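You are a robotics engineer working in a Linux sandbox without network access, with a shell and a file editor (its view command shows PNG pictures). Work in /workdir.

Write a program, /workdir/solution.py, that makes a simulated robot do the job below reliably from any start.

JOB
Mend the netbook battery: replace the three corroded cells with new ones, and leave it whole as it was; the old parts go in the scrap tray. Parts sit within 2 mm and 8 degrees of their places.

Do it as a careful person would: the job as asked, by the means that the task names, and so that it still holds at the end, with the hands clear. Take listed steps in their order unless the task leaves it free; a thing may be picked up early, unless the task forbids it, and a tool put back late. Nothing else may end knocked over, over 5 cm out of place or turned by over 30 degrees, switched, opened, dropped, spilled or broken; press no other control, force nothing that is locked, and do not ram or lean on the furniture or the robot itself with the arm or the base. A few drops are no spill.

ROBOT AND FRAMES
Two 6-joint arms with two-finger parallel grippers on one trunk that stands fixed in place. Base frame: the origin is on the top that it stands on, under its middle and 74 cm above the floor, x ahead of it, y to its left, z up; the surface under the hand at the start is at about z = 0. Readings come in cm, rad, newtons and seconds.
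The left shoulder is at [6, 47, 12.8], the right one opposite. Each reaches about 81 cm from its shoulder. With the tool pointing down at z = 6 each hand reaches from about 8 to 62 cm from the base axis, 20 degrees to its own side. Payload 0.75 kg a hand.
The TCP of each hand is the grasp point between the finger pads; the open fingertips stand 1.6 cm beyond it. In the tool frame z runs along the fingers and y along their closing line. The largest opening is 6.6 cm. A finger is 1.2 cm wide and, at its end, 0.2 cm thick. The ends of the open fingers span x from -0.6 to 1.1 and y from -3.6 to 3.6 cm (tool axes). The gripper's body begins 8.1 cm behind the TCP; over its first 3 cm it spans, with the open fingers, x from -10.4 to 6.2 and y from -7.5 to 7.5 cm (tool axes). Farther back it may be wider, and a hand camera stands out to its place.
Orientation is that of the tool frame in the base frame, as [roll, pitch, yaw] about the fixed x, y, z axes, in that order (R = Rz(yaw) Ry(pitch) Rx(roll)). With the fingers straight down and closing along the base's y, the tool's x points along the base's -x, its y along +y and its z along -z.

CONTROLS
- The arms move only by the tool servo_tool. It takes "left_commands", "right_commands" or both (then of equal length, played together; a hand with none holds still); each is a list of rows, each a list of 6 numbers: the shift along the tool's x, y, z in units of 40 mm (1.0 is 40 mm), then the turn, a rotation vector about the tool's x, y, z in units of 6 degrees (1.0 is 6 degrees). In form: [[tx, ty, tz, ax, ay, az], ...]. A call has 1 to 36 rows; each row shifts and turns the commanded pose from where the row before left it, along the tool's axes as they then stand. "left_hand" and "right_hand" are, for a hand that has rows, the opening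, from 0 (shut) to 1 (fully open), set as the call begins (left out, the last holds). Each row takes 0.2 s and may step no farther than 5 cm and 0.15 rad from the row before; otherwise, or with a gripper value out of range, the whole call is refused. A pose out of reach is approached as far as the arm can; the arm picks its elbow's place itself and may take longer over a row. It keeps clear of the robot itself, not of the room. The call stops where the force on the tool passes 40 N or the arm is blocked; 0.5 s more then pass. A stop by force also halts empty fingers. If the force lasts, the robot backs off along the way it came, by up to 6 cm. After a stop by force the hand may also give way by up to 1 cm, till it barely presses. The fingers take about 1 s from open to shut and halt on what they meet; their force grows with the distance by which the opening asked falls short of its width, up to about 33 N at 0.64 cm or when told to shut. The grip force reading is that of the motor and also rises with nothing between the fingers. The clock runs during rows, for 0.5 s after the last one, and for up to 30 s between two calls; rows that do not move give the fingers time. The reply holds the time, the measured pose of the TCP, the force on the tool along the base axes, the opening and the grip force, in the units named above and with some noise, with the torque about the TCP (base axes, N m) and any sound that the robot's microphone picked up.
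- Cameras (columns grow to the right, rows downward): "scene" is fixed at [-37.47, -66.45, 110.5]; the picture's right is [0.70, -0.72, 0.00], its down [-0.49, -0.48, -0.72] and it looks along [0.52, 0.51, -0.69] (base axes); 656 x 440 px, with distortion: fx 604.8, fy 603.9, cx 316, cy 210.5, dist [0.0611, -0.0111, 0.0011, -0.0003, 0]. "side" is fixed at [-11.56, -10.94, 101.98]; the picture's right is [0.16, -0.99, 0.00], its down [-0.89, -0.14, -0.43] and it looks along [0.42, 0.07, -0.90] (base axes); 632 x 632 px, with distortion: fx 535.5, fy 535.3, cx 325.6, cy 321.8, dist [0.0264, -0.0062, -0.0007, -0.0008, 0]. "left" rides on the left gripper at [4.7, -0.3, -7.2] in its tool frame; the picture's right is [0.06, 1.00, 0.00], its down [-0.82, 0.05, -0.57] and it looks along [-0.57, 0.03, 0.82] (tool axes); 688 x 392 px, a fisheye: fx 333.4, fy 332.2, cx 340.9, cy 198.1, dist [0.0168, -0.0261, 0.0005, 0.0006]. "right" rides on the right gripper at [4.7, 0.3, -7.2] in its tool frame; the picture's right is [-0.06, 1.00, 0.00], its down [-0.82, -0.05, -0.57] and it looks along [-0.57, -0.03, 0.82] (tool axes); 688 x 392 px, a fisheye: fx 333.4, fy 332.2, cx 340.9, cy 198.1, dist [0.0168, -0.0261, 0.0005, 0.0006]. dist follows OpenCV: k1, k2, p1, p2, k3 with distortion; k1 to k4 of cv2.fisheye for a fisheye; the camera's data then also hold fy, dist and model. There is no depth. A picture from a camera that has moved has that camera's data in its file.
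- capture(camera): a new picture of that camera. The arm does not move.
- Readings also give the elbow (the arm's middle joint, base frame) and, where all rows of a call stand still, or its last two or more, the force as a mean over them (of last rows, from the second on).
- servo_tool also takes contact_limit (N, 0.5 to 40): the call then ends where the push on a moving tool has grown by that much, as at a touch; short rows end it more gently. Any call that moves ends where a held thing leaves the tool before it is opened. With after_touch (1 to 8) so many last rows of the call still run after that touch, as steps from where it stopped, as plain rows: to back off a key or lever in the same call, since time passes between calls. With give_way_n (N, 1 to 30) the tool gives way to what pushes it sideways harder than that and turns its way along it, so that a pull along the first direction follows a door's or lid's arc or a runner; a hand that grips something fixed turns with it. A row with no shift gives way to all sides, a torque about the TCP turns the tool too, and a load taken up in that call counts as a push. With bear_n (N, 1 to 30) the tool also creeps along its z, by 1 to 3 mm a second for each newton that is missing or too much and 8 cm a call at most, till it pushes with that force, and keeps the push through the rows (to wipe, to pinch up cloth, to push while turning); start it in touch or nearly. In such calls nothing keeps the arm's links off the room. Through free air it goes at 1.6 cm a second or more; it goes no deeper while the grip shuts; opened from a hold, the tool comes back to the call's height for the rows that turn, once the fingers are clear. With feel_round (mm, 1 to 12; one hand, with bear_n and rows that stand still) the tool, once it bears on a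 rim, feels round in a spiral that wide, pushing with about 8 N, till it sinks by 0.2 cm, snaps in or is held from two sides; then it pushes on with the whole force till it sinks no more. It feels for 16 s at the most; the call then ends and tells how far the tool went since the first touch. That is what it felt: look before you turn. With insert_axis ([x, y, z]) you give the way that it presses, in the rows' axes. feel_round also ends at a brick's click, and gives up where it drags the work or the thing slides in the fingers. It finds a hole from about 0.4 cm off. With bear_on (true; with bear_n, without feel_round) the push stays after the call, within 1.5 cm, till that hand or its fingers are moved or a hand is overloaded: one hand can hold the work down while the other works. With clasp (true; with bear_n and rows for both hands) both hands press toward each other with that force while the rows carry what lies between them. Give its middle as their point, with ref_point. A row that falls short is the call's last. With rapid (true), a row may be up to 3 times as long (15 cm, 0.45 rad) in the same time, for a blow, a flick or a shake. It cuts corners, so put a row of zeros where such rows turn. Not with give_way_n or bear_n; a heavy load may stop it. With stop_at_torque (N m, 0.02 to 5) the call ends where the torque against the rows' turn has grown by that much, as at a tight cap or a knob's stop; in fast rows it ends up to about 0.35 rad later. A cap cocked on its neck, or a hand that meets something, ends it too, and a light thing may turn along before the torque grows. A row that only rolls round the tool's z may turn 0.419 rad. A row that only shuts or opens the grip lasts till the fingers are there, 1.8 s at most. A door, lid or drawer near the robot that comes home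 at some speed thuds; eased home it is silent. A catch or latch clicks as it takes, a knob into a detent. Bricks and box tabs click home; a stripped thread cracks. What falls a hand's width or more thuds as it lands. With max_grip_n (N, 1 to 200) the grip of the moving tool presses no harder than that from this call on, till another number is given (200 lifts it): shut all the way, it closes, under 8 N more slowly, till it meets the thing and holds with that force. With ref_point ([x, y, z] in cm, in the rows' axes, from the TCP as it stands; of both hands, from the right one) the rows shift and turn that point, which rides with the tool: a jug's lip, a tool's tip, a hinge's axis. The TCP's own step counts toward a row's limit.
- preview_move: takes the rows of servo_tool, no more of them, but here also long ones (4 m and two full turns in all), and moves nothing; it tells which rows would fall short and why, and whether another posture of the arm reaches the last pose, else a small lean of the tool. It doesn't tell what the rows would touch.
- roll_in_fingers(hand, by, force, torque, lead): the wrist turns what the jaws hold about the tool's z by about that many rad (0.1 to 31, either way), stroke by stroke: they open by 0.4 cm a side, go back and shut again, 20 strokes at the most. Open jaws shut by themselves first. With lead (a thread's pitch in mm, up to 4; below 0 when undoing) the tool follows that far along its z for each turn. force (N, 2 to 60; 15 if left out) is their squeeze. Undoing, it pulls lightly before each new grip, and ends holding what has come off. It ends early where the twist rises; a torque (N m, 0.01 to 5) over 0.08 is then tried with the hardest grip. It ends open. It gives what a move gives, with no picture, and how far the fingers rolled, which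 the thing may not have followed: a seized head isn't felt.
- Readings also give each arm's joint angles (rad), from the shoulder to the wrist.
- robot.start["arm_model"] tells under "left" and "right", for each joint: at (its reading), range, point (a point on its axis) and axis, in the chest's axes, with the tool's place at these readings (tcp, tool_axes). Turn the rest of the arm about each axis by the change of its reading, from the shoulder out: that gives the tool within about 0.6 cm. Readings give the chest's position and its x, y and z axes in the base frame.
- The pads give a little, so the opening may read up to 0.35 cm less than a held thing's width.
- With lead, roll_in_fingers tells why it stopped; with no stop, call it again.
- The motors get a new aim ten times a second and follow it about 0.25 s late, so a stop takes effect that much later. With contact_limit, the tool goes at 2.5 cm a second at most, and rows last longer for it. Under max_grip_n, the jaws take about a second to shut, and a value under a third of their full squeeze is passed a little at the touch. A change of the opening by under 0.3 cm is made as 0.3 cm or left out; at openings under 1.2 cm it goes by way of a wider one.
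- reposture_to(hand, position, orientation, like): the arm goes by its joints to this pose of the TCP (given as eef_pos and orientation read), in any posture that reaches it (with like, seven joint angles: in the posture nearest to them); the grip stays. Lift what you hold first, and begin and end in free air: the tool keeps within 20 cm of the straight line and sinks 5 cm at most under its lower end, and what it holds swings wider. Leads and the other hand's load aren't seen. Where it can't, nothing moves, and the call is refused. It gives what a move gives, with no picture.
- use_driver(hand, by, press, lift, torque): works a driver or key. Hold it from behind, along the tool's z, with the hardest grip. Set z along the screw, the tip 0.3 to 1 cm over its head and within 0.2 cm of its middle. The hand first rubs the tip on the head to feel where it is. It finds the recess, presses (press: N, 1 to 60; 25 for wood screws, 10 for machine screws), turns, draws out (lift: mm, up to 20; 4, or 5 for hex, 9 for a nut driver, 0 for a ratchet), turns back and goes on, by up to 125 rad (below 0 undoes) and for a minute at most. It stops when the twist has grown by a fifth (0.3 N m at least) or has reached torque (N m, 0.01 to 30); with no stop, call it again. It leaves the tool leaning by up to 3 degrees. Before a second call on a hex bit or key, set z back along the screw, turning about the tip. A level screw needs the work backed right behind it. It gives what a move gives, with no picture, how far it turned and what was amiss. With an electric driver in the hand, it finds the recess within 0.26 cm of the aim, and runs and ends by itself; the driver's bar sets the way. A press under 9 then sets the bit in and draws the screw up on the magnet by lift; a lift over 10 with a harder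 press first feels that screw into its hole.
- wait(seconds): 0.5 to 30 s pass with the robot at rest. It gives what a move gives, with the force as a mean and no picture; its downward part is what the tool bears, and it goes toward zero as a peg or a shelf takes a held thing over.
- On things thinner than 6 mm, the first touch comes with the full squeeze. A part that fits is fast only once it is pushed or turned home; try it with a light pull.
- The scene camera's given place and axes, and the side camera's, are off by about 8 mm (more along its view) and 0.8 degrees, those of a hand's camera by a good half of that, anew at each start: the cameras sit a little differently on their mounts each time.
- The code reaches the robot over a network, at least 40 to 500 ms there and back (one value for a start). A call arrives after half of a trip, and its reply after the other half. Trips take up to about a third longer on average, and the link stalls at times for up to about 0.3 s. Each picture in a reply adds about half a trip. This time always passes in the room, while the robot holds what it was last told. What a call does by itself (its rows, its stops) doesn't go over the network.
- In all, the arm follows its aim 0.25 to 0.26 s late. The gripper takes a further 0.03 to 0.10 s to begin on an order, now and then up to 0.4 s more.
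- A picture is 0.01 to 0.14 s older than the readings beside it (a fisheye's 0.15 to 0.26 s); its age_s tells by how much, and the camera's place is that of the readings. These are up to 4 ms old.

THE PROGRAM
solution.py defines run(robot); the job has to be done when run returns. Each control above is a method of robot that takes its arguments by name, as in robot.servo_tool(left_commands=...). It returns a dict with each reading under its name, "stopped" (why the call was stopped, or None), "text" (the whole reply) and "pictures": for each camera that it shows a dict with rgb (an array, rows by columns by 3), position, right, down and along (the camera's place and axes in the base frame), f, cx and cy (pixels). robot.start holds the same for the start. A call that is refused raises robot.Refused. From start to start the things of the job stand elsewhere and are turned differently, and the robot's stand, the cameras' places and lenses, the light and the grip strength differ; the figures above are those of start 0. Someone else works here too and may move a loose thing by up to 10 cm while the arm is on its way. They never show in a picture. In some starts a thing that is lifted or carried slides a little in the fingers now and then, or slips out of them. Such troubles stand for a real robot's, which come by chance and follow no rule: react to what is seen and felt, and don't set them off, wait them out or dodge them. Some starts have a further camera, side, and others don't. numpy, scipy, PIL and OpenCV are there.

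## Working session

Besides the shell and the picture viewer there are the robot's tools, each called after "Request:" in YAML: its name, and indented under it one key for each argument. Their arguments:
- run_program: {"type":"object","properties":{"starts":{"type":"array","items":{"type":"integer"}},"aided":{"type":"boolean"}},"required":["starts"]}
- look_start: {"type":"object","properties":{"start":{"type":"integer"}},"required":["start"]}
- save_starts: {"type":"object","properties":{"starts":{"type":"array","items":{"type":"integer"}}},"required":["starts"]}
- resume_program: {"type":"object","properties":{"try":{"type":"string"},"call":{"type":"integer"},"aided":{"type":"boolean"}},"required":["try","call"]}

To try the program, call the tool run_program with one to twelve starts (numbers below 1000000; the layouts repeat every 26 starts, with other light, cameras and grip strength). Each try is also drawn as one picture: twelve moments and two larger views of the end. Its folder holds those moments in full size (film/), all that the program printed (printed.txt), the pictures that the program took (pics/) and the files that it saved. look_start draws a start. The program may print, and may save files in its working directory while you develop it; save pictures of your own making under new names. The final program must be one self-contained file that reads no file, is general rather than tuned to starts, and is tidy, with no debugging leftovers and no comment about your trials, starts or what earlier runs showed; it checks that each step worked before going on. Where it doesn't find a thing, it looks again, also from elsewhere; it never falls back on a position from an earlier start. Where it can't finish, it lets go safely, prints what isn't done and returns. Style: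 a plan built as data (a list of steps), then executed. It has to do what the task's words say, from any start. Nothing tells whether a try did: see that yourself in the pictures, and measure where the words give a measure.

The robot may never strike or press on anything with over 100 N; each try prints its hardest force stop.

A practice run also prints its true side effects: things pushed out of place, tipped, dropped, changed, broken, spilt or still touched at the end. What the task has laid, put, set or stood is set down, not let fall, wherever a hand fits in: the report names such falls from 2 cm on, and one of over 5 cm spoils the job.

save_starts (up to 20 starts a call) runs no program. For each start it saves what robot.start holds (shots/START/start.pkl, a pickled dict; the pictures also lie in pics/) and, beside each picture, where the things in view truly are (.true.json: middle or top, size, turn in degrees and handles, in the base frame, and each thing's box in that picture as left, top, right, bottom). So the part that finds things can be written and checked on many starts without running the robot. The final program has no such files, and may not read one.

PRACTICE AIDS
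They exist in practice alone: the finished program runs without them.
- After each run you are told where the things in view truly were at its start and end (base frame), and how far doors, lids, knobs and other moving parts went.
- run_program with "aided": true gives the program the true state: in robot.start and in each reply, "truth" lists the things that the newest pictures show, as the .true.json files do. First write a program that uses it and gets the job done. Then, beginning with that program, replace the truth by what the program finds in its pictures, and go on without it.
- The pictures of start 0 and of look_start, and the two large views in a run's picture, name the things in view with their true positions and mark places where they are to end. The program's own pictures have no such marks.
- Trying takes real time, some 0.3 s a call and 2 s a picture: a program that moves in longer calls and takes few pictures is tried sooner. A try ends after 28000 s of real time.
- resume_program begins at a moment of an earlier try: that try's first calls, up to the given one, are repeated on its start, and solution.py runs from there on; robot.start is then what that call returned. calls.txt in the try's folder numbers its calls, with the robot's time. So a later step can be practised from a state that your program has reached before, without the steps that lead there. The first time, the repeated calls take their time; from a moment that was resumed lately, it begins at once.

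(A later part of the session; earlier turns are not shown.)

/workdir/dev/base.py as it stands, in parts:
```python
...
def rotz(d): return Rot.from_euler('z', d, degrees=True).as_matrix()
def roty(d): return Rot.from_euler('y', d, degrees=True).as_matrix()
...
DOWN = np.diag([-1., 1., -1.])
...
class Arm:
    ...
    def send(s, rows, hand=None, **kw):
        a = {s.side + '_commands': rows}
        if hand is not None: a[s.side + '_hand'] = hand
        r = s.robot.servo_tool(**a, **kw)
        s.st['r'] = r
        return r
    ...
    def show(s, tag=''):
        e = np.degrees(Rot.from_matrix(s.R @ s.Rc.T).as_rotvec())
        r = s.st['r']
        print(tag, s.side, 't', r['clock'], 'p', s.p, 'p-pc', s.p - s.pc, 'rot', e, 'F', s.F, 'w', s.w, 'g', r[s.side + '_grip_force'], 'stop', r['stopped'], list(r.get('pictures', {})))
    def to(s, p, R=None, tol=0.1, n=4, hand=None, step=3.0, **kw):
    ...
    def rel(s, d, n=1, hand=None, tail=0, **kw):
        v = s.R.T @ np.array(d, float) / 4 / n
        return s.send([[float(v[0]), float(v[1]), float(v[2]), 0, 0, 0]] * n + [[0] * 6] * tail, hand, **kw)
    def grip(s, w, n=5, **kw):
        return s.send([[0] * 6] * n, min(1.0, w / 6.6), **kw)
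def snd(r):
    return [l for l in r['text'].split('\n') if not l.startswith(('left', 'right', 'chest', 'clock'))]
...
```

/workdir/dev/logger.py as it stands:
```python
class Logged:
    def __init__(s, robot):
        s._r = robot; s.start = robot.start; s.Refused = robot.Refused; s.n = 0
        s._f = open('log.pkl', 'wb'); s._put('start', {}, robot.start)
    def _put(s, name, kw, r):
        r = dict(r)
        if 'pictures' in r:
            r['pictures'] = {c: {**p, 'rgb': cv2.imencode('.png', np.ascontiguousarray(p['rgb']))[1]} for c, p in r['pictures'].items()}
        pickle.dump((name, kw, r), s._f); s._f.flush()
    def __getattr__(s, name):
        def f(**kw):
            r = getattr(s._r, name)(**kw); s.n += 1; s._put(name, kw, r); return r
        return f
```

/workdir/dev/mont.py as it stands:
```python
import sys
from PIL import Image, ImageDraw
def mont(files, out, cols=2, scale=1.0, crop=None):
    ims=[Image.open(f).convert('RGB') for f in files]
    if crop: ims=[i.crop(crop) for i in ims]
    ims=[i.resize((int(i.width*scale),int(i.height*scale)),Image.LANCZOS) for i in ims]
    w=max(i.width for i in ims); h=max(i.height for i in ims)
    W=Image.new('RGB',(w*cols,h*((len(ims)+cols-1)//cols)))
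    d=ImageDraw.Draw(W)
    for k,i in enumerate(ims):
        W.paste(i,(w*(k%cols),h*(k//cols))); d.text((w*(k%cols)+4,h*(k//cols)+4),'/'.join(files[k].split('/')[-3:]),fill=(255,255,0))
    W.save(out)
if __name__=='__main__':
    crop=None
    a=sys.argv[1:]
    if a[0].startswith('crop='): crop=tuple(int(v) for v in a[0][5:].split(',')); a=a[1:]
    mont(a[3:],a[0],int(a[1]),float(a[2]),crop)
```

```bash
cd /workdir; cat > dev/tools.py <<'EOF'
import pickle, numpy as np, cv2
from scipy.spatial.transform import Rotation as Rot
np.set_printoptions(precision=3, suppress=True, linewidth=170)
def load(run):
    out=[]
    with open(f'{run}/log.pkl','rb') as f:
        while True:
            try: n,kw,r=pickle.load(f)
            except EOFError: break
            for c,p in r.get('pictures',{}).items(): p['rgb']=cv2.imdecode(p['rgb'],1)
            out.append((n,kw,r))
    return out
def rpy(o): return Rot.from_euler('xyz', o).as_matrix()
class Kin:
    def __init__(s, start, side):
        m=start['arm_model'][side]; k=[0,1,3,4,5,6]; s.k=k
        c=np.array(start['chest position'])
        s.at=np.array(m['at'])[k]; s.pt=np.array(m['point'])[k]+c
        s.ax=np.array(m['axis'])[k]; s.ax/=np.linalg.norm(s.ax,axis=1)[:,None]
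        s.p0=np.array(m['tcp'])+c; s.R0=Rot.from_matrix(np.array(m['tool_axes']).T).as_matrix()
    def fk(s,q):
        R=np.eye(3); t=np.zeros(3); A=[]; P=[]
        for i in range(6):
            A.append(R@s.ax[i]); P.append(R@s.pt[i]+t)
            Ri=Rot.from_rotvec(s.ax[i]*(q[i]-s.at[i])).as_matrix()
            t=t+R@(s.pt[i]-Ri@s.pt[i]); R=R@Ri
        p=R@s.p0+t; A=np.array(A); P=np.array(P)
        return p,R@s.R0,np.vstack([np.cross(A,p-P).T,A.T])
    def ik(s,p,R,q):
        q=np.array(q,float)
        for i in range(20):
            p1,R1,J=s.fk(q)
            e=np.r_[p-p1,Rot.from_matrix(R@R1.T).as_rotvec()]
            q+=np.linalg.solve(J,e)
            if np.abs(e).max()<1e-6: break
        return q
EOF
cat > dev/id1.py <<'EOF'
import sys; sys.path.insert(0,'dev')
from tools import *
import matplotlib
EOF
python3 dev/id1.py; cat > dev/id1.py <<'EOF'
import sys; sys.path.insert(0,'dev')
from tools import *
for run in ['runs/007_start0','runs/007_start26','runs/007_start52']:
  log=load(run); st=log[0][2]
  for side in ['left','right']:
    K=Kin(st,side); pc=np.array(st[side+'_eef_pos']); Rc=rpy(st[side+'_orientation'])
    D=[];T=[];fe=[];MV=[]; qp=K.at; tl=[]
    for n,kw,r in log[1:]:
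        if n!='servo_tool' or side+'_commands' not in kw: continue
        for row in kw[side+'_commands']:
            pc=pc+Rc@np.array(row[:3])*4; Rc=Rc@Rot.from_rotvec(np.radians(np.array(row[3:])*6)).as_matrix()
        q=np.array(r[side+'_joint angles'])[K.k]; p=np.array(r[side+'_eef_pos']); R=rpy(r[side+'_orientation'])
        p1,R1,J=K.fk(q); fe.append(p1-p)
        q=K.ik(p,R,q); qc=K.ik(pc,Rc,q)
        J=J.copy(); J[:3]/=100
        D.append(qc-q); T.append(-J.T@np.r_[r[side+'_contact_force'],r[side+'_wrist_torque']]); MV.append(q-qp); qp=q
        tl.append(sum(not any(x) for x in kw[side+'_commands']))
    D=np.array(D);T=np.array(T);MV=np.array(MV)
    print(run,side,'fk err',np.abs(fe).max(0))
    for j in range(6):
        a=np.polyfit(D[:,j],T[:,j],1); print('  j',j,'k,off',a,'res %.3f'%np.std(T[:,j]-np.polyval(a,D[:,j])),'range mrad',1e3*np.percentile(D[:,j],[0,10,50,90,100]), 'tau',np.percentile(T[:,j],[0,100]))
    if side=='left' and run.endswith('t0'):
        for d,m,t,k in list(zip(D,MV,T,tl))[:30]: print(k,np.round(m*1e3).astype(int),np.round(d*1e3,1),np.round(t,2))
EOF
python3 dev/id1.py
```

```text
runs/007_start0 left fk err [0.06  0.069 0.078]
  j 0 k,off [-0.333 -0.025] res 0.253 range mrad [-614.888 -221.481  -24.403    3.435    8.201] tau [-0.617  0.534]
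  j 1 k,off [-0.008 -0.389] res 0.769 range mrad [-639.475 -581.694 -244.806    1.178    6.005] tau [-2.515  1.619]
  j 2 k,off [-0.354  0.655] res 2.842 range mrad [ -9.874  -4.086  45.225 600.264 668.193] tau [-3.905  4.128]
  j 3 k,off [-0.525  0.003] res 0.132 range mrad [-129.956  -84.293    2.025   15.007   18.082] tau [-0.329  0.416]
  j 4 k,off [5.88 0.67] res 1.716 range mrad [-163.494  -89.099   -6.995    5.528  226.055] tau [-2.5    3.074]
  j 5 k,off [-0.     0.012] res 0.040 range mrad [-2630.08  -2157.785    -4.952  2494.293  2535.004] tau [-0.079  0.108]
2 [ 667  196  286   -2 -493 2240] [-3.8  6.  -7.8  3.2  0.2 -6.8] [-0.11  0.26 -1.77 -0.19 -1.56 -0.03]
0 [  1  35 -22  -1  17   2] [-10.    2.8  -9.   15.    4.8 -10.8] [-0.26 -0.61 -3.15 -0.08 -1.55  0.01]
4 [-21 -21   4  30 -11 -64] [ -9.6 -16.8   6.5  12.1  -3.6 -11.4] [-0.38  0.11  3.68 -0.17  2.17  0.  ]
2 [ 17  -1   0 -30  -2  28] [-2.3 -6.7 -3.4  8.3 -2.7 -4.3] [ 0.05 -0.71 -0.22 -0.09  0.    0.01]
2 [-10   0   4  27  13  34] [ -0.3 -13.1   8.3   8.6  -1.4   0.8] [-0.26 -0.55  1.47 -0.02  1.54  0.03]
2 [-16  -6   1  -7  -8 -37] [ -3.6 -13.7   4.6  10.3  -4.7  -7.4] [-0.15 -0.18  3.17 -0.24  1.92 -0.02]
4 [ 22   1  -1 -11   2  17] [  4.1 -11.7   4.6   5.2  -2.4  -1.1] [ 0.2  -0.29  1.76 -0.02  1.25 -0.03]
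4 [ -2  -1   3   3 -14 -20] [-2.6  1.4  5.1  9.9 -7.7 -7. ] [-0.32  0.45  0.73 -0.04  0.02  0.03]
4 [-26   1  29  -2 -37 -22] [ -2.4 -13.3  11.9   4.3 -11.2  -5. ] [-0.18  0.16  2.49 -0.27  1.3  -0.04]
0 [ 22  -6  12 -19   1  28] [  8.2 -16.9  12.2   2.4  -2.8   3.9] [ 0.23 -0.08  3.36  0.01  2.52 -0.03]
0 [ 22  22 -71 -14  74  26] [ 3.4  4.3 -8.2  6.3  3.8 -1. ] [ 0.05 -0.47 -3.   -0.06 -1.58  0.  ]
4 [-16  -5  34  12 -30   4] [ -3.5 -22.2  13.6  13.  -11.   -2.7] [-0.3   0.01  3.5   0.03  2.09  0.06]
4 [-35   0  -1   4   1 -25] [ -7.4 -16.4   8.8  14.1  -8.9  -8.1] [ 0.   -0.73  1.89  0.12  1.59  0.02]
4 [ 23 -25  12  22  -2  25] [ -2.3 -18.1   8.2  16.7  -3.6  -5.2] [-0.12 -0.18  3.42  0.01  2.24  0.03]
4 [ 23  35 -49 -47  27  46] [ 7.7  1.9 -5.1  3.3  0.7  5.5] [ 0.29 -0.68 -3.12 -0.03 -1.54 -0.02]
2 [ 100  227 -194   26  -35   59] [  0.   -3.1   0.6  11.5 -10.   -0.9] [ 0.09 -0.62 -3.69  0.12 -2.5   0.04]
0 [-10  14 -21  11  28 -26] [ -8.7  -2.2   0.4  14.8  -2.9 -11.9] [ 0.02 -0.8  -3.73  0.11 -2.03  0.02]
0 [  8   2 -20  -4  20   1] [  1.6 -15.7   0.8   4.3  -3.7  -4.1] [-0.03 -1.6  -2.71 -0.1  -0.94  0.01]
2 [ 21   4   0 -40 -22  79] [-2.3 -2.4  2.   8.4 -4.3 -5. ] [ 0.28 -0.09 -1.83 -0.05 -1.49 -0.04]
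4 [ 10   0  40  19 -37 -26] [  3.5 -26.5  13.8  10.9  -9.3  -5.8] [-0.22 -0.46  2.97  0.02  2.13 -0.01]
0 [-38  22 -32   9   4 -15] [-4.3  1.2 -4.1 18.1 -4.  -8.2] [ 0.19 -0.58 -3.45  0.11 -1.95  0.01]
4 [ -1  -1   0  27  22 -29] [ -0.2 -24.2   7.   12.1   2.5  -9.3] [ 0.1  -0.51  3.58  0.17  3.    0.03]
0 [ -7 -27   7   4   9 -29] [ -1.2 -26.5  11.1  12.4  -0.6  -8.7] [ 0.02 -0.41  3.72  0.08  3.05  0.  ]
0 [ 12  -4  18 -36 -40  58] [  6.2 -21.4   9.7   2.   -4.3   5.8] [ 0.2  -0.08  3.58 -0.02  2.38 -0.04]
0 [ 21 -16   4 -20  35  14] [  4.1 -26.    9.9   7.1   3.7  -0.2] [ 0.46 -0.3   3.86  0.18  3.07 -0.02]
4 [ -8   0  -1  20 -12   8] [ -2.8 -22.4   2.5  14.9  -4.   -4.1] [-0.08 -0.72  1.25  0.12  1.    0.05]
4 [-24   9   2   0 -37 -21] [ 0.1 -0.7  8.6  9.4 -8.2 -1.5] [ 0.22  0.86 -0.07  0.   -0.54 -0.01]
4 [ -6   0 -29  18  82 -51] [-5.7 -4.5 -9.  16.4  2.7 -9.2] [-0.33 -1.43 -2.9  -0.01 -1.14  0.01]
0 [ 24  -8  46  16 -44  36] [ -2.4 -23.9   7.3  15.   -5.6  -4.1] [ 0.08 -0.2   3.81  0.1   2.61  0.04]
2 [-14  16 -30  13  -9 -19] [-3.2  2.9 -9.9 15.1 -5.3 -4.1] [-0.14 -1.15 -3.9   0.11 -2.45  0.04]
runs/007_start0 right fk err [0.073 0.059 0.076]
  j 0 k,off [107.668  -0.257] res 0.780 range mrad [-5.365 -3.608 -0.262  3.739  7.53 ] tau [-1.402  1.377]
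  j 1 k,off [42.657  0.311] res 0.739 range mrad [-28.936 -24.26   -2.279   0.901   1.519] tau [-1.023  1.777]
  j 2 k,off [322.267   1.723] res 1.672 range mrad [-17.251 -15.85   -6.682  -0.979   2.362] tau [-3.28   3.288]
  j 3 k,off [12.203 -0.204] res 0.163 range mrad [10.68  12.612 22.526 29.661 31.392] tau [-0.246  0.27 ]
  j 4 k,off [-43.086  -0.367] res 1.363 range mrad [-10.306  -3.274   6.305  11.563  11.993] tau [-1.87   2.036]
  j 5 k,off [-5.822 -0.057] res 0.060 range mrad [-18.517 -17.026  -8.13    0.018   2.741] tau [-0.118  0.098]
runs/007_start26 left fk err [0.062 0.065 0.068]
  j 0 k,off [-0.365  0.008] res 0.280 range mrad [-606.947 -220.214  -19.615    1.792    8.035] tau [-0.538  0.668]
  j 1 k,off [-0.169 -0.309] res 0.782 range mrad [-642.578 -583.134 -243.499    4.109   16.962] tau [-2.636  1.421]
  j 2 k,off [-0.117  0.623] res 2.901 range mrad [-53.863 -37.097   7.727 571.182 637.777] tau [-4.429  4.043]
  j 3 k,off [-0.359  0.023] res 0.141 range mrad [-147.139  -96.247    4.22    16.219   32.194] tau [-0.315  0.347]
  j 4 k,off [6.078 0.375] res 1.757 range mrad [-102.642  -35.552   20.904   54.119  277.336] tau [-2.837  2.958]
  j 5 k,off [-0.004  0.009] res 0.048 range mrad [-2628.014 -2153.053   -16.19   2491.525  2540.483] tau [-0.096  0.102]
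runs/007_start26 right fk err [0.107 0.046 0.092]
  j 0 k,off [130.646  -0.002] res 0.655 range mrad [-4.914 -4.198 -0.294  2.85   3.143] tau [-1.048  1.217]
  j 1 k,off [51.193 -0.242] res 0.976 range mrad [-15.878 -13.047  12.224  14.305  15.148] tau [-1.296  2.205]
  j 2 k,off [291.902   1.012] res 1.336 range mrad [-16.749 -13.747  -6.793   6.167   8.899] tau [-3.485  3.12 ]
  j 3 k,off [14.841  0.092] res 0.223 range mrad [-13.261 -12.03   -2.895   6.228  10.204] tau [-0.301  0.355]
  j 4 k,off [-108.766   -0.141] res 1.220 range mrad [-9.352 -8.286  2.414 10.618 14.279] tau [-1.895  1.952]
  j 5 k,off [-10.739   0.031] res 0.044 range mrad [-11.576  -5.939   2.654   9.911  12.737] tau [-0.121  0.117]
runs/007_start52 left fk err [0.08  0.054 0.1  ]
  j 0 k,off [-0.074 -0.   ] res 0.258 range mrad [-610.556 -220.118  -25.536    2.675    6.45 ] tau [-0.582  0.775]
  j 1 k,off [-0.288 -0.402] res 0.747 range mrad [-633.366 -579.042 -239.366    2.235    8.955] tau [-2.362  1.265]
  j 2 k,off [0.195 0.486] res 2.900 range mrad [-15.388  -8.657  41.222 600.659 666.008] tau [-3.775  4.164]
  j 3 k,off [-0.494 -0.002] res 0.137 range mrad [-131.698  -85.244   -0.751   12.835   16.393] tau [-0.267  0.501]
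  j 4 k,off [7.618 0.657] res 1.747 range mrad [-160.928  -85.031   -5.454    6.269  227.186] tau [-2.513  3.133]
  j 5 k,off [-0.005  0.013] res 0.041 range mrad [-2625.874 -2153.188    -2.948  2496.042  2535.046] tau [-0.087  0.088]
runs/007_start52 right fk err [0.064 0.055 0.1  ]
  j 0 k,off [108.409  -0.255] res 0.442 range mrad [-4.523 -3.823  1.096  4.749  5.366] tau [-0.931  1.177]
  j 1 k,off [32.936  0.318] res 1.018 range mrad [-29.765 -24.624  -0.516   4.422  10.156] tau [-1.505  2.68 ]
  j 2 k,off [240.136   1.039] res 0.980 range mrad [-20.343 -18.947 -10.713   5.65    8.328] tau [-3.231  3.295]
  j 3 k,off [ 3.38  -0.008] res 0.257 range mrad [ 8.054 14.576 21.069 30.455 32.374] tau [-0.395  0.389]
  j 4 k,off [-75.179  -0.617] res 1.183 range mrad [-12.529  -7.985  -1.661  10.743  11.018] tau [-1.997  1.881]
  j 5 k,off [-9.24  -0.088] res 0.073 range mrad [-19.43  -15.098  -7.887  -1.411   3.022] tau [-0.117  0.152]Traceback (most recent call last):
  File "/workdir/dev/id1.py", line 3, in <module>
    import matplotlib
ModuleNotFoundError: No module named 'matplotlib'
```

```bash
cd /workdir; cat > dev/id2.py <<'EOF'
import sys; sys.path.insert(0,'dev')
from tools import *
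np.set_printoptions(precision=2, suppress=True, linewidth=190)
for run in ['runs/007_start52']:
  log=load(run); st=log[0][2]
  for side in ['left']:
    K=Kin(st,side); pc=np.array(st[side+'_eef_pos']); Rc=rpy(st[side+'_orientation']); pp=pc; k=0; qp=K.at; t0=0
    for n,kw,r in log[1:]:
        if n!='servo_tool' or side+'_commands' not in kw: continue
        pc0=pc
        for row in kw[side+'_commands']:
            pc=pc+Rc@np.array(row[:3])*4; Rc=Rc@Rot.from_rotvec(np.radians(np.array(row[3:])*6)).as_matrix()
        p=np.array(r[side+'_eef_pos']); R=rpy(r[side+'_orientation'])
        q=np.array(r[side+'_joint angles'])[K.k];q=K.ik(p,R,q); qc=K.ik(pc,Rc,q)
        if k<33: print(len(kw[side+'_commands']),'%.1f'%(r['clock']-t0),'cmd',pc-pc0,'err',p-pc,'dq',np.round((q-qp)*1e3).astype(int),'qc-q',np.round((qc-q)*1e3).astype(int),'F',np.array(r[side+'_contact_force']),np.array(r[side+'_wrist_torque']),r['stopped'] or '')
        pp=p;k+=1;qp=q;t0=r['clock']
EOF
python3 dev/id2.py
```

```text
16 3.9 cmd [ -4.2  -20.37 -15.97] err [ 0.    0.37 -0.2 ] dq [ 624  363  167   -5 -529 2202] qc-q [ 2 -1 -6  7 -5 -4] F [-5.2  8.3 -0.7] [ 0.16  0.18 -0.01] 
1 0.9 cmd [ 0.14 -0.23 -0.46] err [-0.06  0.2  -0.16] dq [  0  29 -21   9  12  -5] qc-q [-3  2 -9  9  3 -2] F [-5.5  6.7 -2.9] [-0.18 -0.27  0.  ] 
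5 1.8 cmd [0.09 0.27 0.89] err [-0.01 -0.01 -0.53] dq [-17 -22   9  24 -14 -56] qc-q [ -7 -17   2  12  -2 -10] F [ 6.5 -9.6 -0.5] [ 0.22  0.   -0.03] 
3 1.4 cmd [ 0.   -0.37 -0.07] err [-0.09  0.25 -0.45] dq [ 16   0   0 -24  -2  27] qc-q [ 1 -7 -7  1 -2 -1] F [ 0.2 -0.3 -1.8] [0.1  0.21 0.  ] 
3 1.3 cmd [-0.61  0.49 -0.22] err [ 0.08 -0.07 -0.42] dq [-1 -2  9 15  6 41] qc-q [ -7 -12   0  13   6  -3] F [ 5.1 -9.   0.6] [-0.02 -0.14 -0.04] 
3 1.4 cmd [0.82 0.19 0.31] err [-0.07  0.06 -0.71] dq [-22   1  -1   1  -4 -43] qc-q [ -4 -19  -1   7  -1  -5] F [ 2.8 -4.9 -2.8] [ 0.24  0.17 -0.03] 
5 1.8 cmd [-0.64 -0.38 -0.06] err [ 0.1   0.11 -0.62] dq [ 24  -1   0 -15  -1  20] qc-q [  1 -15  -3   6   3  -2] F [ 4.4 -7.3 -2. ] [0.06 0.2  0.  ] 
5 1.7 cmd [ 0.28 -0.15 -0.5 ] err [-0.08  0.11 -0.1 ] dq [  0   0  -1   0  -8 -17] qc-q [ -7  -4   1  14  -9 -11] F [-4.2  4.3  0.9] [ 0.29  0.06 -0.04] 
5 1.8 cmd [ 0.7   0.85 -0.52] err [ 0.14 -0.04 -0.31] dq [-32  -1  27  -2 -41 -24] qc-q [ -1 -17  10   8  -8  -6] F [ 5.5 -8.3  1. ] [0.19 0.25 0.07] 
1 0.9 cmd [-0.92  0.02 -0.02] err [ 0.28 -0.11 -0.45] dq [ 29  -5  13 -19   1  30] qc-q [  2 -21   9   6   0   1] F [ 6.9 -9.5 -1.9] [-0.32 -0.1   0.01] 
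1 0.9 cmd [ 0.31 -1.19  1.06] err [-0.07  0.4  -0.11] dq [ 16  14 -67  -7  77  19] qc-q [  3   9 -15   3   4   3] F [-5.5  7.8 -2.2] [-0.27 -0.03  0.06] 
5 1.6 cmd [-0.06  0.91 -0.47] err [ 0.11  0.03 -0.47] dq [-17  -6  36  11 -37   8] qc-q [ -3 -17   4  11  -3  -4] F [ 6.2 -9.9  0.1] [ 0.29  0.08 -0.04] 
5 1.6 cmd [ 1.06  0.65 -0.04] err [ 0.13  0.17 -0.4 ] dq [-44   0  -1  11   2 -37] qc-q [  3 -11   0   6  -2   2] F [ 5.2 -8.3 -1.1] [ 0.06 -0.08 -0.02] 
5 1.6 cmd [-1.39 -0.51  0.6 ] err [ 0.36  0.09 -0.37] dq [ 28 -21   4  17   5  32] qc-q [  3 -17   8  13  -4  -1] F [ 7.6 -9.4 -0.6] [ 0.01 -0.09 -0.05] 
5 1.6 cmd [ 0.67 -1.05 -0.14] err [ 0.1   0.32 -0.12] dq [ 30  33 -44 -49  21  51] qc-q [  6   5 -11   2   6   5] F [-4.5  7.3 -2.9] [-0.3  -0.07  0.  ] 
5 1.6 cmd [-0.47 -7.51 -3.36] err [ 0.1   0.58 -0.16] dq [  94  223 -187   26  -34   58] qc-q [  4   4 -12  10  -6  -1] F [-4.5  9.   0.1] [ 0.31  0.08 -0.05] 
1 0.9 cmd [ 0.39  0.32 -0.02] err [-0.07  0.28 -0.11] dq [-12  13 -21  16  25 -37] qc-q [ -2   5 -12   8   4  -2] F [-6.1 10.1 -0.8] [-0.21 -0.17 -0.05] 
1 1.0 cmd [-0.3  -0.46  1.05] err [ 0.08  0.2  -0.41] dq [ 14   3 -31 -11  27   7] qc-q [ 2 -9 -1  4 -4  0] F [-3.6  7.8 -2.7] [-0.25 -0.03  0.05] 
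3 1.4 cmd [ 0.13 -0.35 -0.78] err [0.07 0.1  0.15] dq [ 21   5   0 -41 -22  82] qc-q [-1  3  1  9 -5 -3] F [-0.5  2.7  3.3] [0.2  0.23 0.04] 
5 1.8 cmd [-1.26  0.11 -0.43] err [ 0.12  0.17 -0.82] dq [ 15  -2  53  20 -46 -25] qc-q [  0 -20   0  10   0  -5] F [ 4.4 -9.7 -1.9] [ 0.17 -0.02 -0.04] 
1 0.9 cmd [ 1.97 -0.28 -0.73] err [-0.05  0.29 -0.18] dq [-42  28 -40  13   6 -14] qc-q [ -4   3 -11  14   3  -8] F [-5.2 10.3 -1.2] [-0.2  -0.22 -0.01] 
5 1.8 cmd [-0.87  0.45  0.81] err [ 0.36  0.05 -0.95] dq [ -1   1  -2  19  23 -29] qc-q [  1 -24   2  16   8 -10] F [ 5.6 -9.5 -2.6] [-0.23 -0.24 -0.03] 
1 0.9 cmd [0.07 0.44 0.92] err [ 0.18 -0.2  -0.88] dq [ -2 -26   3   6  11 -33] qc-q [ -5 -28  10  14   2  -6] F [  6.9 -12.6  -2.2] [-0.17 -0.22 -0.03] 
1 1.0 cmd [ 0.2  -0.31 -0.51] err [ 0.19  0.02 -0.8 ] dq [ 10   0  15 -31 -33  63] qc-q [  5 -26  11  -1  -9   3] F [  7.1 -12.8  -1.4] [0.2  0.23 0.05] 
1 1.0 cmd [-0.87  0.57  0.74] err [ 0.17 -0.04 -0.85] dq [ 24 -26  14 -25  27  14] qc-q [  0 -21   1   9   7  -3] F [  6.6 -12.1  -1.9] [-0.3   0.01  0.02] 
5 1.6 cmd [ 0.37 -0.51  0.08] err [-0.12  0.38 -0.9 ] dq [-13  -2   1  28  -9   3] qc-q [ -2 -16  -9   9  -3  -2] F [ 1.6 -2.6 -3.1] [0.28 0.04 0.03] 
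5 1.6 cmd [ 1.08  0.05 -1.52] err [-0.07  0.08  0.08] dq [-21  14  -2  -1 -37 -14] qc-q [-2  1  1  5 -7 -6] F [-1.8  3.1  1.4] [0.06 0.11 0.  ] 
5 1.6 cmd [-0.17  0.38  1.47] err [-0.08  0.14 -0.29] dq [ -9   0 -39  18  83 -57] qc-q [-5 -2 -7 11  3 -8] F [-4.7  8.6 -3.2] [-0.23 -0.24 -0.03] 
1 0.8 cmd [-1.61  0.01 -0.59] err [ 0.34  0.06 -0.88] dq [ 20  -3  46  14 -45  31] qc-q [  3 -28  10  12  -5   2] F [  6.7 -12.5  -1.1] [ 0.25  0.01 -0.08] 
3 1.2 cmd [ 1.05 -1.14 -0.45] err [ 0.02  0.29 -0.23] dq [-11  19 -36  14  -5 -17] qc-q [-1 -4 -2 11 -8 -1] F [-4.9 10.2  0.7] [ 0.27  0.04 -0.06] 
29 1.6 cmd [-0.19 16.73 -0.06] err [  0.37 -14.09  -0.72] dq [-34 -53  99   5 -46 426] qc-q [-218 -365  444  -35  -85 2475] F [  6.7 -13.1  -1.1] [ 0.18  0.21 -0.02] 
3 1.3 cmd [-1.18  0.65  1.15] err [  2.76 -14.59  -0.45] dq [-34  -1 -50  15  55 -26] qc-q [-163 -438  528  -57 -121 2535] F [-5.3  6.2 -3.5] [-0.2  -0.21 -0.04] 
5 1.8 cmd [ 0.45 -0.47 -0.9 ] err [  1.95 -14.13   0.03] dq [ 13   0  15 -11 -15  23] qc-q [-194 -400  508  -18 -137 2485] F [-0.4  1.2  1.8] [-0.28 -0.04  0.04] 
```

```bash
cd /workdir; cat > dev/id3.py <<'EOF'
import sys; sys.path.insert(0,'dev')
from tools import *
from scipy.optimize import least_squares
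np.set_printoptions(precision=2, suppress=True, linewidth=190)
log=load('runs/007_start52')
for n,kw,r in log[1:]:
    if n=='servo_tool' and len(kw.get('left_commands',[]))==29: print([l for l in r['text'].split('\n') if not l.startswith(('right','left_','chest'))])
for run in ['runs/007_start0','runs/007_start26','runs/007_start52']:
  log=load(run); st=log[0][2]
  for side in ['left','right']:
    K=Kin(st,side)
    calls=[(kw,r) for n,kw,r in log[1:] if n=='servo_tool' and side+'_commands' in kw][:30]
    Q=[];TW=[];TT=[]
    for kw,r in calls:
        p=np.array(r[side+'_eef_pos']); R=rpy(r[side+'_orientation'])
        q=K.ik(p,R,np.array(r[side+'_joint angles'])[K.k]); Q.append(q)
        _,_,J=K.fk(q); F=np.array(r[side+'_contact_force']); T=np.array(r[side+'_wrist_torque'])
        w=p-R[:,2]*20
        Jw=J[:3]+np.cross(J[3:].T,w-p).T
        TW.append(np.r_[-(Jw.T@F)[:3]/100,-(J[3:].T@T)[3:]]); TT.append(-(J[:3].T@F)[:3]/100)
    Q=np.array(Q);TW=np.array(TW);TT=np.array(TT)
    def D(x):
        pc=np.array(st[side+'_eef_pos'])+x[:3]; Rc=Rot.from_rotvec(x[3:]).as_matrix()@rpy(st[side+'_orientation']); out=[]
        for (kw,r),q in zip(calls,Q):
            for row in kw[side+'_commands']:
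                pc=pc+Rc@np.array(row[:3])*4; Rc=Rc@Rot.from_rotvec(np.radians(np.array(row[3:])*6)).as_matrix()
            out.append(K.ik(pc,Rc,q)-q)
        return np.array(out)
    d=D(np.zeros(6))
    print(run,side)
    for j in range(6):
        a=np.polyfit(d[:,j],TW[:,j],1); s='  j%d wrist-centre k %.0f off %.2f res %.2f rng %s'%(j,a[0],a[1],np.std(TW[:,j]-np.polyval(a,d[:,j])),np.percentile(TW[:,j],[0,100]))
        if j<3:
            a=np.polyfit(d[:,j],TT[:,j],1); s+='   tcp k %.0f off %.2f res %.2f'%(a[0],a[1],np.std(TT[:,j]-np.polyval(a,d[:,j])))
        print(s, 'drange',np.percentile(d[:,j],[0,100])*1e3)
    if side=='left' and run.endswith('52'):
        dq=np.diff(Q,axis=0,prepend=Q[:1])
        for a,b,c in zip(dq,d,TW): print(np.round(a*1e3).astype(int),np.round(b*1e3).astype(int),c)
EOF
python3 dev/id3.py
```

```text
['clock: 44.9', 'left hand out of reach, approached as far as the arm can: row 5 (row 5: joint 6 at its end (1 is at the shoulder); short by 0.6 cm and 0.122 rad)', "left joints allow a turn about the tool's z of: [6.109, 0.0]"]
runs/007_start0 left
  j0 wrist-centre k 27 off 0.03 res 0.17 rng [-0.43  0.57]   tcp k 25 off 0.03 res 0.17 drange [-9.97  8.2 ]
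  j1 wrist-centre k 158 off 0.86 res 0.62 rng [-3.51  1.88]   tcp k -1 off -0.37 res 0.66 drange [-26.53   6.  ]
  j2 wrist-centre k 126 off -0.42 res 0.63 rng [-1.78  1.51]   tcp k 344 off -0.64 res 1.58 drange [-9.87 13.81]
  j3 wrist-centre k 18 off -0.18 res 0.06 rng [-0.15  0.13] drange [ 2.03 18.08]
  j4 wrist-centre k 39 off 0.10 res 0.19 rng [-0.33  0.3 ] drange [-11.18   4.84]
  j5 wrist-centre k -2 off -0.00 res 0.03 rng [-0.05  0.06] drange [-11.88   5.83]
runs/007_start0 right
  j0 wrist-centre k 49 off -0.04 res 0.39 rng [-0.81  0.65]   tcp k 106 off -0.26 res 0.86 drange [-5.36  7.53]
  j1 wrist-centre k 161 off 1.55 res 0.43 rng [-2.88  2.16]   tcp k 27 off 0.22 res 0.92 drange [-28.94   1.52]
  j2 wrist-centre k 170 off 1.02 res 0.77 rng [-1.73  1.39]   tcp k 364 off 2.07 res 1.73 drange [-17.25   2.36]
  j3 wrist-centre k 9 off -0.20 res 0.07 rng [-0.12  0.13] drange [10.68 31.39]
  j4 wrist-centre k 35 off -0.16 res 0.25 rng [-0.38  0.38] drange [-10.31  11.99]
  j5 wrist-centre k -6 off -0.06 res 0.06 rng [-0.12  0.1 ] drange [-18.52   2.74]
runs/007_start26 left
  j0 wrist-centre k 18 off 0.07 res 0.22 rng [-0.32  0.55]   tcp k 17 off 0.08 res 0.23 drange [-19.61   8.03]
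  j1 wrist-centre k 159 off 0.52 res 0.61 rng [-3.8   2.01]   tcp k -0 off -0.22 res 0.77 drange [-23.87  16.96]
  j2 wrist-centre k 28 off 0.64 res 1.05 rng [-1.78  1.43]   tcp k 67 off 1.86 res 2.74 drange [-53.86   7.73]
  j3 wrist-centre k 12 off -0.14 res 0.09 rng [-0.12  0.15] drange [ 4.22 32.19]
  j4 wrist-centre k 1 off -0.08 res 0.24 rng [-0.34  0.27] drange [-3.28 55.19]
  j5 wrist-centre k -1 off -0.01 res 0.04 rng [-0.06  0.1 ] drange [-49.03   2.29]
runs/007_start26 right
  j0 wrist-centre k 47 off 0.07 res 0.24 rng [-0.48  0.53]   tcp k 118 off 0.01 res 0.74 drange [-4.91  3.14]
  j1 wrist-centre k 156 off -0.60 res 0.56 rng [-2.75  2.13]   tcp k 37 off -0.13 res 1.16 drange [-15.88  15.15]
  j2 wrist-centre k 147 off 0.58 res 0.70 rng [-1.83  1.71]   tcp k 317 off 1.17 res 1.45 drange [-16.75   8.9 ]
  j3 wrist-centre k 13 off 0.04 res 0.04 rng [-0.13  0.14] drange [-13.26  10.2 ]
  j4 wrist-centre k 36 off -0.09 res 0.22 rng [-0.39  0.38] drange [-9.35 14.28]
  j5 wrist-centre k -11 off 0.03 res 0.04 rng [-0.12  0.12] drange [-11.58  12.74]
runs/007_start52 left
  j0 wrist-centre k 22 off 0.01 res 0.17 rng [-0.37  0.33]   tcp k 21 off 0.01 res 0.17 drange [-7.33  6.45]
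  j1 wrist-centre k 154 off 0.76 res 0.71 rng [-3.26  2.11]   tcp k -10 off -0.48 res 0.62 drange [-27.78   8.96]
  j2 wrist-centre k 131 off 0.09 res 0.63 rng [-1.9   1.42]   tcp k 343 off 0.77 res 1.77 drange [-15.39  11.23]
  j3 wrist-centre k 19 off -0.15 res 0.07 rng [-0.14  0.13] drange [-0.75 16.39]
  j4 wrist-centre k 38 off 0.03 res 0.16 rng [-0.31  0.32] drange [-8.95  7.98]
  j5 wrist-centre k -2 off 0.00 res 0.04 rng [-0.07  0.07] drange [-10.98   4.6 ]
[0 0 0 0 0 0] [ 2 -1 -6  7 -5 -4] [ 0.13  1.62 -1.25 -0.05 -0.23  0.01]
[  0  29 -21   9  12  -5] [-3  2 -9  9  3 -2] [-0.28  0.57 -1.76  0.11  0.3  -0.  ]
[-17 -22   9  24 -14 -56] [ -7 -17   2  12  -2 -10] [-0.08 -2.39  1.09  0.13 -0.18  0.02]
[ 16   0   0 -24  -2  27] [ 1 -7 -7  1 -2 -1] [-0.   -0.7  -0.47 -0.11 -0.2  -0.  ]
[-1 -2  9 15  6 41] [ -7 -12   0  13   6  -3] [-0.3  -1.74  1.28  0.11  0.1   0.04]
[-22   1  -1   1  -4 -43] [ -4 -19  -1   7  -1  -5] [-0.2  -2.05 -0.18  0.01 -0.29  0.02]
[ 24  -1   0 -15  -1  20] [  1 -15  -3   6   3  -2] [-0.16 -2.32  0.36 -0.12 -0.16  0.  ]
[  0   0  -1   0  -8 -17] [ -7  -4   1  14  -9 -11] [-0.37  1.44 -0.38  0.12 -0.27  0.04]
[-32  -1  27  -2 -41 -24] [ -1 -17  10   8  -8  -6] [-0.15 -1.47  1.42 -0.11 -0.3  -0.07]
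[ 29  -5  13 -19   1  30] [  2 -21   9   6   0   1] [ 0.12 -2.78  0.85 -0.09  0.32 -0.02]
[ 16  14 -67  -7  77  19] [  3   9 -15   3   4   3] [-0.11  1.08 -1.59 -0.14  0.24 -0.06]
[-17  -6  36  11 -37   8] [ -3 -17   4  11  -3  -4] [-0.17 -2.14  1.32  0.11 -0.28  0.04]
[-44   0  -1  11   2 -37] [  3 -11   0   6  -2   2] [-0.29 -2.21  0.77  0.1   0.    0.02]
[ 28 -21   4  17   5  32] [  3 -17   8  13  -4  -1] [ 0.27 -2.54  1.1   0.09  0.04  0.05]
[ 30  33 -44 -49  21  51] [  6   5 -11   2   6   5] [ 0.1   0.63 -1.69 -0.1   0.29 -0.01]
[  94  223 -187   26  -34   58] [  4   4 -12  10  -6  -1] [ 0.12  1.66 -1.1   0.09 -0.31  0.05]
[-12  13 -21  16  25 -37] [ -2   5 -12   8   4  -2] [-0.2   1.56 -1.52  0.06  0.27  0.05]
[ 14   3 -31 -11  27   7] [ 2 -9 -1  4 -4  0] [ 0.21  0.3  -1.64 -0.1   0.23 -0.05]
[ 21   5   0 -41 -22  82] [-1  3  1  9 -5 -3] [ 0.33  1.84  0.66 -0.12 -0.28 -0.03]
[ 15  -2  53  20 -46 -25] [  0 -20   0  10   0  -5] [-0.13 -2.42  0.73  0.1  -0.14  0.04]
[-42  28 -40  13   6 -14] [ -4   3 -11  14   3  -8] [ 0.14  1.23 -1.65  0.09  0.28  0.01]
[ -1   1  -2  19  23 -29] [  1 -24   2  16   8 -10] [ 0.17 -2.79  0.54  0.1   0.32  0.03]
[ -2 -26   3   6  11 -33] [ -5 -28  10  14   2  -6] [ 0.01 -3.26  0.94  0.11  0.25  0.03]
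[ 10   0  15 -31 -33  63] [  5 -26  11  -1  -9   3] [ 0.11 -2.89  1.25 -0.12 -0.28 -0.04]
[ 24 -26  14 -25  27  14] [  0 -21   1   9   7  -3] [ 0.2  -3.05  0.97 -0.14  0.26 -0.03]
[-13  -2   1  28  -9   3] [ -2 -16  -9   9  -3  -2] [ 0.09 -1.79 -0.53  0.08 -0.27 -0.03]
[-21  14  -2  -1 -37 -14] [-2  1  1  5 -7 -6] [-0.04  1.16 -0.01 -0.06 -0.1   0.  ]
[ -9   0 -39  18  83 -57] [-5 -2 -7 11  3 -8] [ 0.03  0.31 -1.9   0.1   0.32  0.03]
[ 20  -3  46  14 -45  31] [  3 -28  10  12  -5   2] [ 0.02 -2.71  1.3   0.13 -0.23  0.07]
[-11  19 -36  14  -5 -17] [-1 -4 -2 11 -8 -1] [ 0.25  2.11 -1.03  0.11 -0.26  0.05]
runs/007_start52 right
  j0 wrist-centre k 50 off 0.01 res 0.22 rng [-0.45  0.65]   tcp k 100 off -0.23 res 0.48 drange [-4.52  5.37]
  j1 wrist-centre k 133 off 1.34 res 0.67 rng [-2.77  2.32]   tcp k 25 off 0.36 res 1.15 drange [-29.76  10.16]
  j2 wrist-centre k 121 off 0.68 res 0.50 rng [-1.69  1.6 ]   tcp k 254 off 1.22 res 1.11 drange [-20.34   8.33]
  j3 wrist-centre k 12 off -0.26 res 0.09 rng [-0.13  0.19] drange [ 8.05 32.37]
  j4 wrist-centre k 40 off -0.07 res 0.16 rng [-0.42  0.36] drange [-12.53  11.02]
  j5 wrist-centre k -9 off -0.09 res 0.07 rng [-0.12  0.15] drange [-19.43   3.02]
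```

```bash
cd /workdir; sed -n '/^class Kin/,$p' dev/tools.py >> dev/base.py; cat >> dev/base.py <<'EOF'
KJ = np.array([43., 170., 150., 12., 37., 10.])
def push(a, kin, F, T=(0, 0, 0), n=2, **kw):
    q = kin.ik(a.p, a.R, np.array(a.st['r'][a.side + '_joint angles'])[kin.k])
    _, _, J = kin.fk(q)
    dq = (J[:3].T @ np.array(F, float) / 100 + J[3:].T @ np.array(T, float)) / KJ
    d = J @ dq
    row = np.r_[a.R.T @ d[:3] / 4, np.degrees(a.R.T @ d[3:]) / 6] / n
    return a.send([[float(v) for v in row]] * n, **kw)
def bat(r):
    for t in r.get('truth', []):
        if not any(k in t['name'] for k in ('leaf', 'tray', 'rest', 'green')): print('    T', t['name'], t['centre'], t['size'], t['yaw'], t['tilt'], t['foot_top_z'])
EOF
cat > dev/e6.py <<'EOF'
def run(robot):
    robot = Logged(robot)
    st = {'r': robot.start}
    L = Arm(robot, 'left', st); Rr = Arm(robot, 'right', st)
    KL, KR = Kin(robot.start, 'left'), Kin(robot.start, 'right')
    R = rotz(90) @ roty(-40) @ DOWN @ rotz(90)
    tip = np.array([25.3, 5.9, 0.9])
    Rr.to([25.6, -8, 16], R, hand=0.0, n=1); Rr.show('over')
    Rr.to(tip + [0, 0, 4] - R[:, 2] * 1.6, R, n=2); Rr.show('over')
    robot.capture(camera='right')
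    Rr.to(tip + [0, 0, 0.8] - R[:, 2] * 1.6, R); Rr.show('over')
    robot.capture(camera='right')
    Rr.rel([0, 0, -0.9]); Rr.show('touch')
    for i in range(6):
        push(Rr, KR, [0, 0, -5]); Rr.show('press'); print(st['r']['right_wrist_torque'])
    bat(robot.capture(camera='right'))
    RL = rotz(90) @ roty(20) @ DOWN
    L.to([25.9, 14, 12], RL, n=1); L.show('case')
    tip = np.array([25.9, 8.8, 1.6])
    L.to(tip - RL[:, 2] * 5, RL, n=2); L.show('case'); print(snd(st['r']))
    robot.capture(camera='left')
    L.to(tip - RL[:, 2] * 1.6, RL); L.show('case'); print(snd(st['r']))
    robot.capture(camera='left')
    r = L.grip(0); L.show('grip'); print(snd(r))
    for i in range(9):
        r = push(L, KL, [0, 0, 5]); L.show('up'); print(snd(r), Rr.p, Rr.F, r['left_wrist_torque'])
        if i % 2: bat(robot.capture(camera='left'))
    r = robot.capture(camera='side')
EOF
cat dev/base.py dev/logger.py dev/e6.py > solution.py
```

```text
(no output)
```

Request:
run_program:
  starts: [0]
  aided: true

```text
start 0: the program ran to its end; ended at 46 s after 41 calls; force stops 1, the hardest at 52 N; side effects: pack case is still touched; pack lid is still touched; picture: runs/008_start0/film.png
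truly, at the start (base frame, cm): green cell middle [36.2, 26.8, 0.9], turned 53.0 degrees; green cell middle [17.1, 20.0, 0.9], turned -59.0 degrees; green cell middle [17.7, 31.1, 0.9], turned -153.0 degrees; battery lid middle [25.6, 18.0, 2.2], turned -90.0 degrees; scrap tray top [25.5, -5.8, 0.4], turned -118.0 degrees; cell rest middle [27.6, 41.5, 0.7], turned -90.0 degrees; battery case middle [25.6, 18.0, 1.4], turned -90.0 degrees; battery leaflet middle [56.0, 8.8, 13.3], turned -94.0 degrees
truly, at the end (base frame, cm): protection board middle [28.3, 16.0, 2.6], turned -99.0 degrees; green cell middle [36.2, 26.8, 0.9], turned 53.0 degrees; green cell middle [17.1, 20.0, 0.9], turned -59.0 degrees; green cell middle [17.7, 31.1, 0.9], turned -153.0 degrees; battery lid middle [28.6, 14.4, 7.7], turned -91.0 degrees; corroded cell middle [29.5, 22.8, 1.2], turned -100.0 degrees; corroded cell middle [28.4, 16.0, 1.2], turned -100.0 degrees; corroded cell middle [27.3, 9.2, 1.2], turned -100.0 degrees; scrap tray top [25.5, -5.8, 0.4], turned -118.0 degrees; scrap tray middle [25.5, -5.8, 1.2], turned -118.0 degrees; battery case middle [28.3, 16.0, 1.4], turned -100.0 degrees; battery leaflet middle [56.0, 8.8, 13.3], turned -94.0 degrees; cell rest middle [27.6, 41.5, 0.7], turned -90.0 degrees
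9.14  3.21] p-pc [ 0.15 -0.21  0.11] rot [-0.4   0.19  0.32] F [-0.7  5.7 -6.3] w 3.52 g 32.5 stop None []
['heard: pop', 'stops so far: 1, the hardest at 52 N'] [25.3   4.61  1.88] [-0.4 -2.7  8.7] [0.14, 0.18, -0.14]
    T battery lid [25.9, 17.8, 2.4] [22.2, 3.6, 2.5] -90.0 0 [1.1, 3.6]
    T battery case [25.8, 17.8, 1.4] [27.2, 3.6, 2.8] -90.0 0 [0.0, 2.8]
up left t 37.2 p [26.77  8.72  4.14] p-pc [ 0.87 -0.63  1.04] rot [-2.11 -0.48  1.37] F [ 1.3  3.9 -7.4] w 3.5 g 33.3 stop None []
['stops so far: 1, the hardest at 52 N'] [25.68  4.46  1.91] [ 0.2 -3.8  9.3] [0.34, 0.25, -0.13]
up left t 38.3 p [27.33  8.67  4.64] p-pc [ 1.43 -0.68  1.54] rot [-3.02 -0.98  2.08] F [ 0.4  8.1 -8.7] w 3.5 g 33.2 stop None []
['stops so far: 1, the hardest at 52 N'] [25.71  4.43  1.88] [-0.3 -5.  10.5] [0.34, 0.14, -0.3]
    T battery lid [27.1, 17.3, 3.2] [22.2, 3.6, 2.5] -90.0 4 [1.2, 5.2]
    T battery case [26.6, 17.1, 1.4] [27.2, 3.6, 2.8] -92.0 0 [0.0, 2.8]
up left t 39.8 p [27.85  8.19  5.8 ] p-pc [ 1.95 -1.16  2.7 ] rot [-4.95 -1.6   2.62] F [ 1.4  6.9 -9.5] w 3.49 g 32.8 stop None []
['stops so far: 1, the hardest at 52 N'] [25.86  4.36  1.9 ] [ 0.6 -6.   9.7] [0.24, -0.01, -0.28]
up left t 41.0 p [28.29  8.12  6.41] p-pc [ 2.39 -1.23  3.31] rot [-5.86 -2.29  2.86] F [  0.4  12.2 -12.2] w 3.49 g 33.4 stop None []
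['stops so far: 1, the hardest at 52 N'] [25.96  4.29  1.93] [ 0.  -8.1 12.1] [0.12, -0.17, -0.23]
    T battery lid [28.1, 16.7, 4.4] [22.2, 3.6, 2.5] -90.0 8 [1.6, 7.1]
    T battery case [27.3, 16.4, 1.5] [27.2, 3.6, 2.8] -94.0 1 [0.0, 3.1]
up left t 42.6 p [28.9   7.99  7.25] p-pc [ 3.   -1.36  4.15] rot [-7.45 -3.04  3.1 ] F [ 2.1 13.  -9.3] w 3.49 g 32.8 stop None []
['stops so far: 1, the hardest at 52 N'] [26.12  4.19  1.96] [ -1.1 -10.2  13.9] [0.83, 0.13, -0.57]
up left t 43.8 p [29.46  7.52  8.56] p-pc [ 3.56 -1.83  5.46] rot [-9.22 -4.32  3.4 ] F [ 1.3 14.9 -9.5] w 3.5 g 32.8 stop None []
['stops so far: 1, the hardest at 52 N'] [26.21  4.1   2.19] [ -2.4 -15.3  17.4] [0.73, 0.02, -0.62]
    T protection board [28.3, 15.8, 4.1] [16.0, 1.8, 1.0] -98.0 6 [2.8, 5.5]
    T battery lid [29.5, 16.1, 6.8] [22.2, 3.6, 2.5] -91.0 8 [4.2, 9.4]
    T battery case [28.3, 15.9, 2.9] [27.2, 3.6, 2.8] -98.0 6 [0.0, 5.8]
up left t 45.3 p [28.58  5.97  9.9 ] p-pc [ 2.68 -3.38  6.8 ] rot [-12.08  -4.38   3.64] F [ -0.3   8.5 -15.6] w 3.5 g 32.7 stop None []
['stops so far: 1, the hardest at 52 N'] [26.04  4.14  1.89] [-1.1 -9.5 12.5] [-0.44, -0.42, -0.16]
```

```bash
cd /workdir; R=$(ls -d runs/* | tail -1); head -n 24 $R/printed.txt; python3 dev/mont.py view/a.png 3 0.8 $(ls $R/pics/*.png | grep -v /000_ | grep -v side)
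```

```text
over right t 3.6 p [25.21 -8.73 15.46] p-pc [-0.39 -0.73 -0.54] rot [-1.52 -0.29  0.09] F [-4.7 -6.6 -0.8] w 0.0 g 24.3 stop None []
over right t 6.7 p [25.38  4.9   5.3 ] p-pc [ 0.08  0.03 -0.83] rot [-0.72  0.4  -0.32] F [ 5.8 11.9 -3.8] w 0.0 g 24.6 stop None []
over right t 11.1 p [25.27  4.68  2.7 ] p-pc [-0.03 -0.19 -0.23] rot [-0.37  0.11 -0.09] F [-2.8 -4.1  0.9] w 0.0 g 24.2 stop None []
touch right t 12.4 p [25.19  4.84  2.24] p-pc [-0.11 -0.03 -0.69] rot [-0.2   0.23  0.21] F [1.2 0.  4.5] w 0.0 g 24.9 stop None []
press right t 13.7 p [25.14  4.78  1.86] p-pc [-0.16 -0.09 -1.07] rot [-0.32 -0.12  0.72] F [-0.1  0.9  8.7] w 0.0 g 24.7 stop None []
[0.27, -0.14, -0.16]
press right t 15.0 p [25.15  4.76  1.86] p-pc [-0.15 -0.11 -1.07] rot [-0.66 -0.52  1.29] F [-1.1 -0.7 17.5] w 0.0 g 24.6 stop None []
[0.28, 0.07, -0.06]
press right t 16.1 p [25.16  4.74  1.85] p-pc [-0.14 -0.13 -1.08] rot [-0.77 -0.81  1.46] F [ 3.3  3.7 25.7] w 0.0 g 23.9 stop None []
[0.23, 0.31, 0.08]
press right t 17.3 p [25.16  4.73  1.85] p-pc [-0.14 -0.14 -1.08] rot [-0.87 -1.1   1.8 ] F [ 4.6  8.3 31.8] w 0.0 g 24.5 stop None []
[0.34, 0.24, -0.1]
press right t 18.7 p [25.13  4.75  1.86] p-pc [-0.17 -0.12 -1.07] rot [-1.04 -1.33  1.86] F [-1.9 -0.8  0.8] w 0.0 g 24.1 stop stopped in row 2 (right hand): the force on the tool passed its limit at 52 N (the readings are from after the stop); the commanded pose is now the measured one []
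[0.14, -0.37, -0.13]
press right t 19.9 p [25.14  4.74  1.88] p-pc [-0.16 -0.13 -1.05] rot [-1.09 -1.51  2.08] F [-0.6  0.5  7.7] w 0.0 g 24.8 stop None []
[0.18, 0.01, -0.17]
    T battery lid [25.6, 18.0, 2.2] [22.2, 3.6, 2.5] -90.0 0 [0.9, 3.4]
    T battery case [25.6, 18.0, 1.4] [27.2, 3.6, 2.8] -90.0 0 [0.0, 2.8]
case left t 23.8 p [26.18 14.2  12.37] p-pc [0.28 0.2  0.37] rot [ 0.17 -0.73 -0.32] F [ 1.  -0.2  5.5] w 6.6 g 0.1 stop None []
case left t 26.1 p [25.64 10.33  6.05] p-pc [-0.26 -0.18 -0.25] rot [0.   0.19 0.2 ] F [-4.   6.1  1.1] w 6.6 g 0.1 stop None []
['stops so far: 1, the hardest at 52 N']
case left t 30.5 p [25.96  9.32  3.01] p-pc [ 0.06 -0.03 -0.09] rot [ 0.23 -0.02 -0.  ] F [-1.9  3.1 -2. ] w 6.6 g 0.0 stop None []
['stops so far: 1, the hardest at 52 N']
grip left t 33.1 p [25.92  9.24  3.  ] p-pc [ 0.02 -0.11 -0.1 ] rot [ 0.18 -0.03  0.23] F [-0.5  2.2  0.8] w 3.52 g 33.6 stop None []
```

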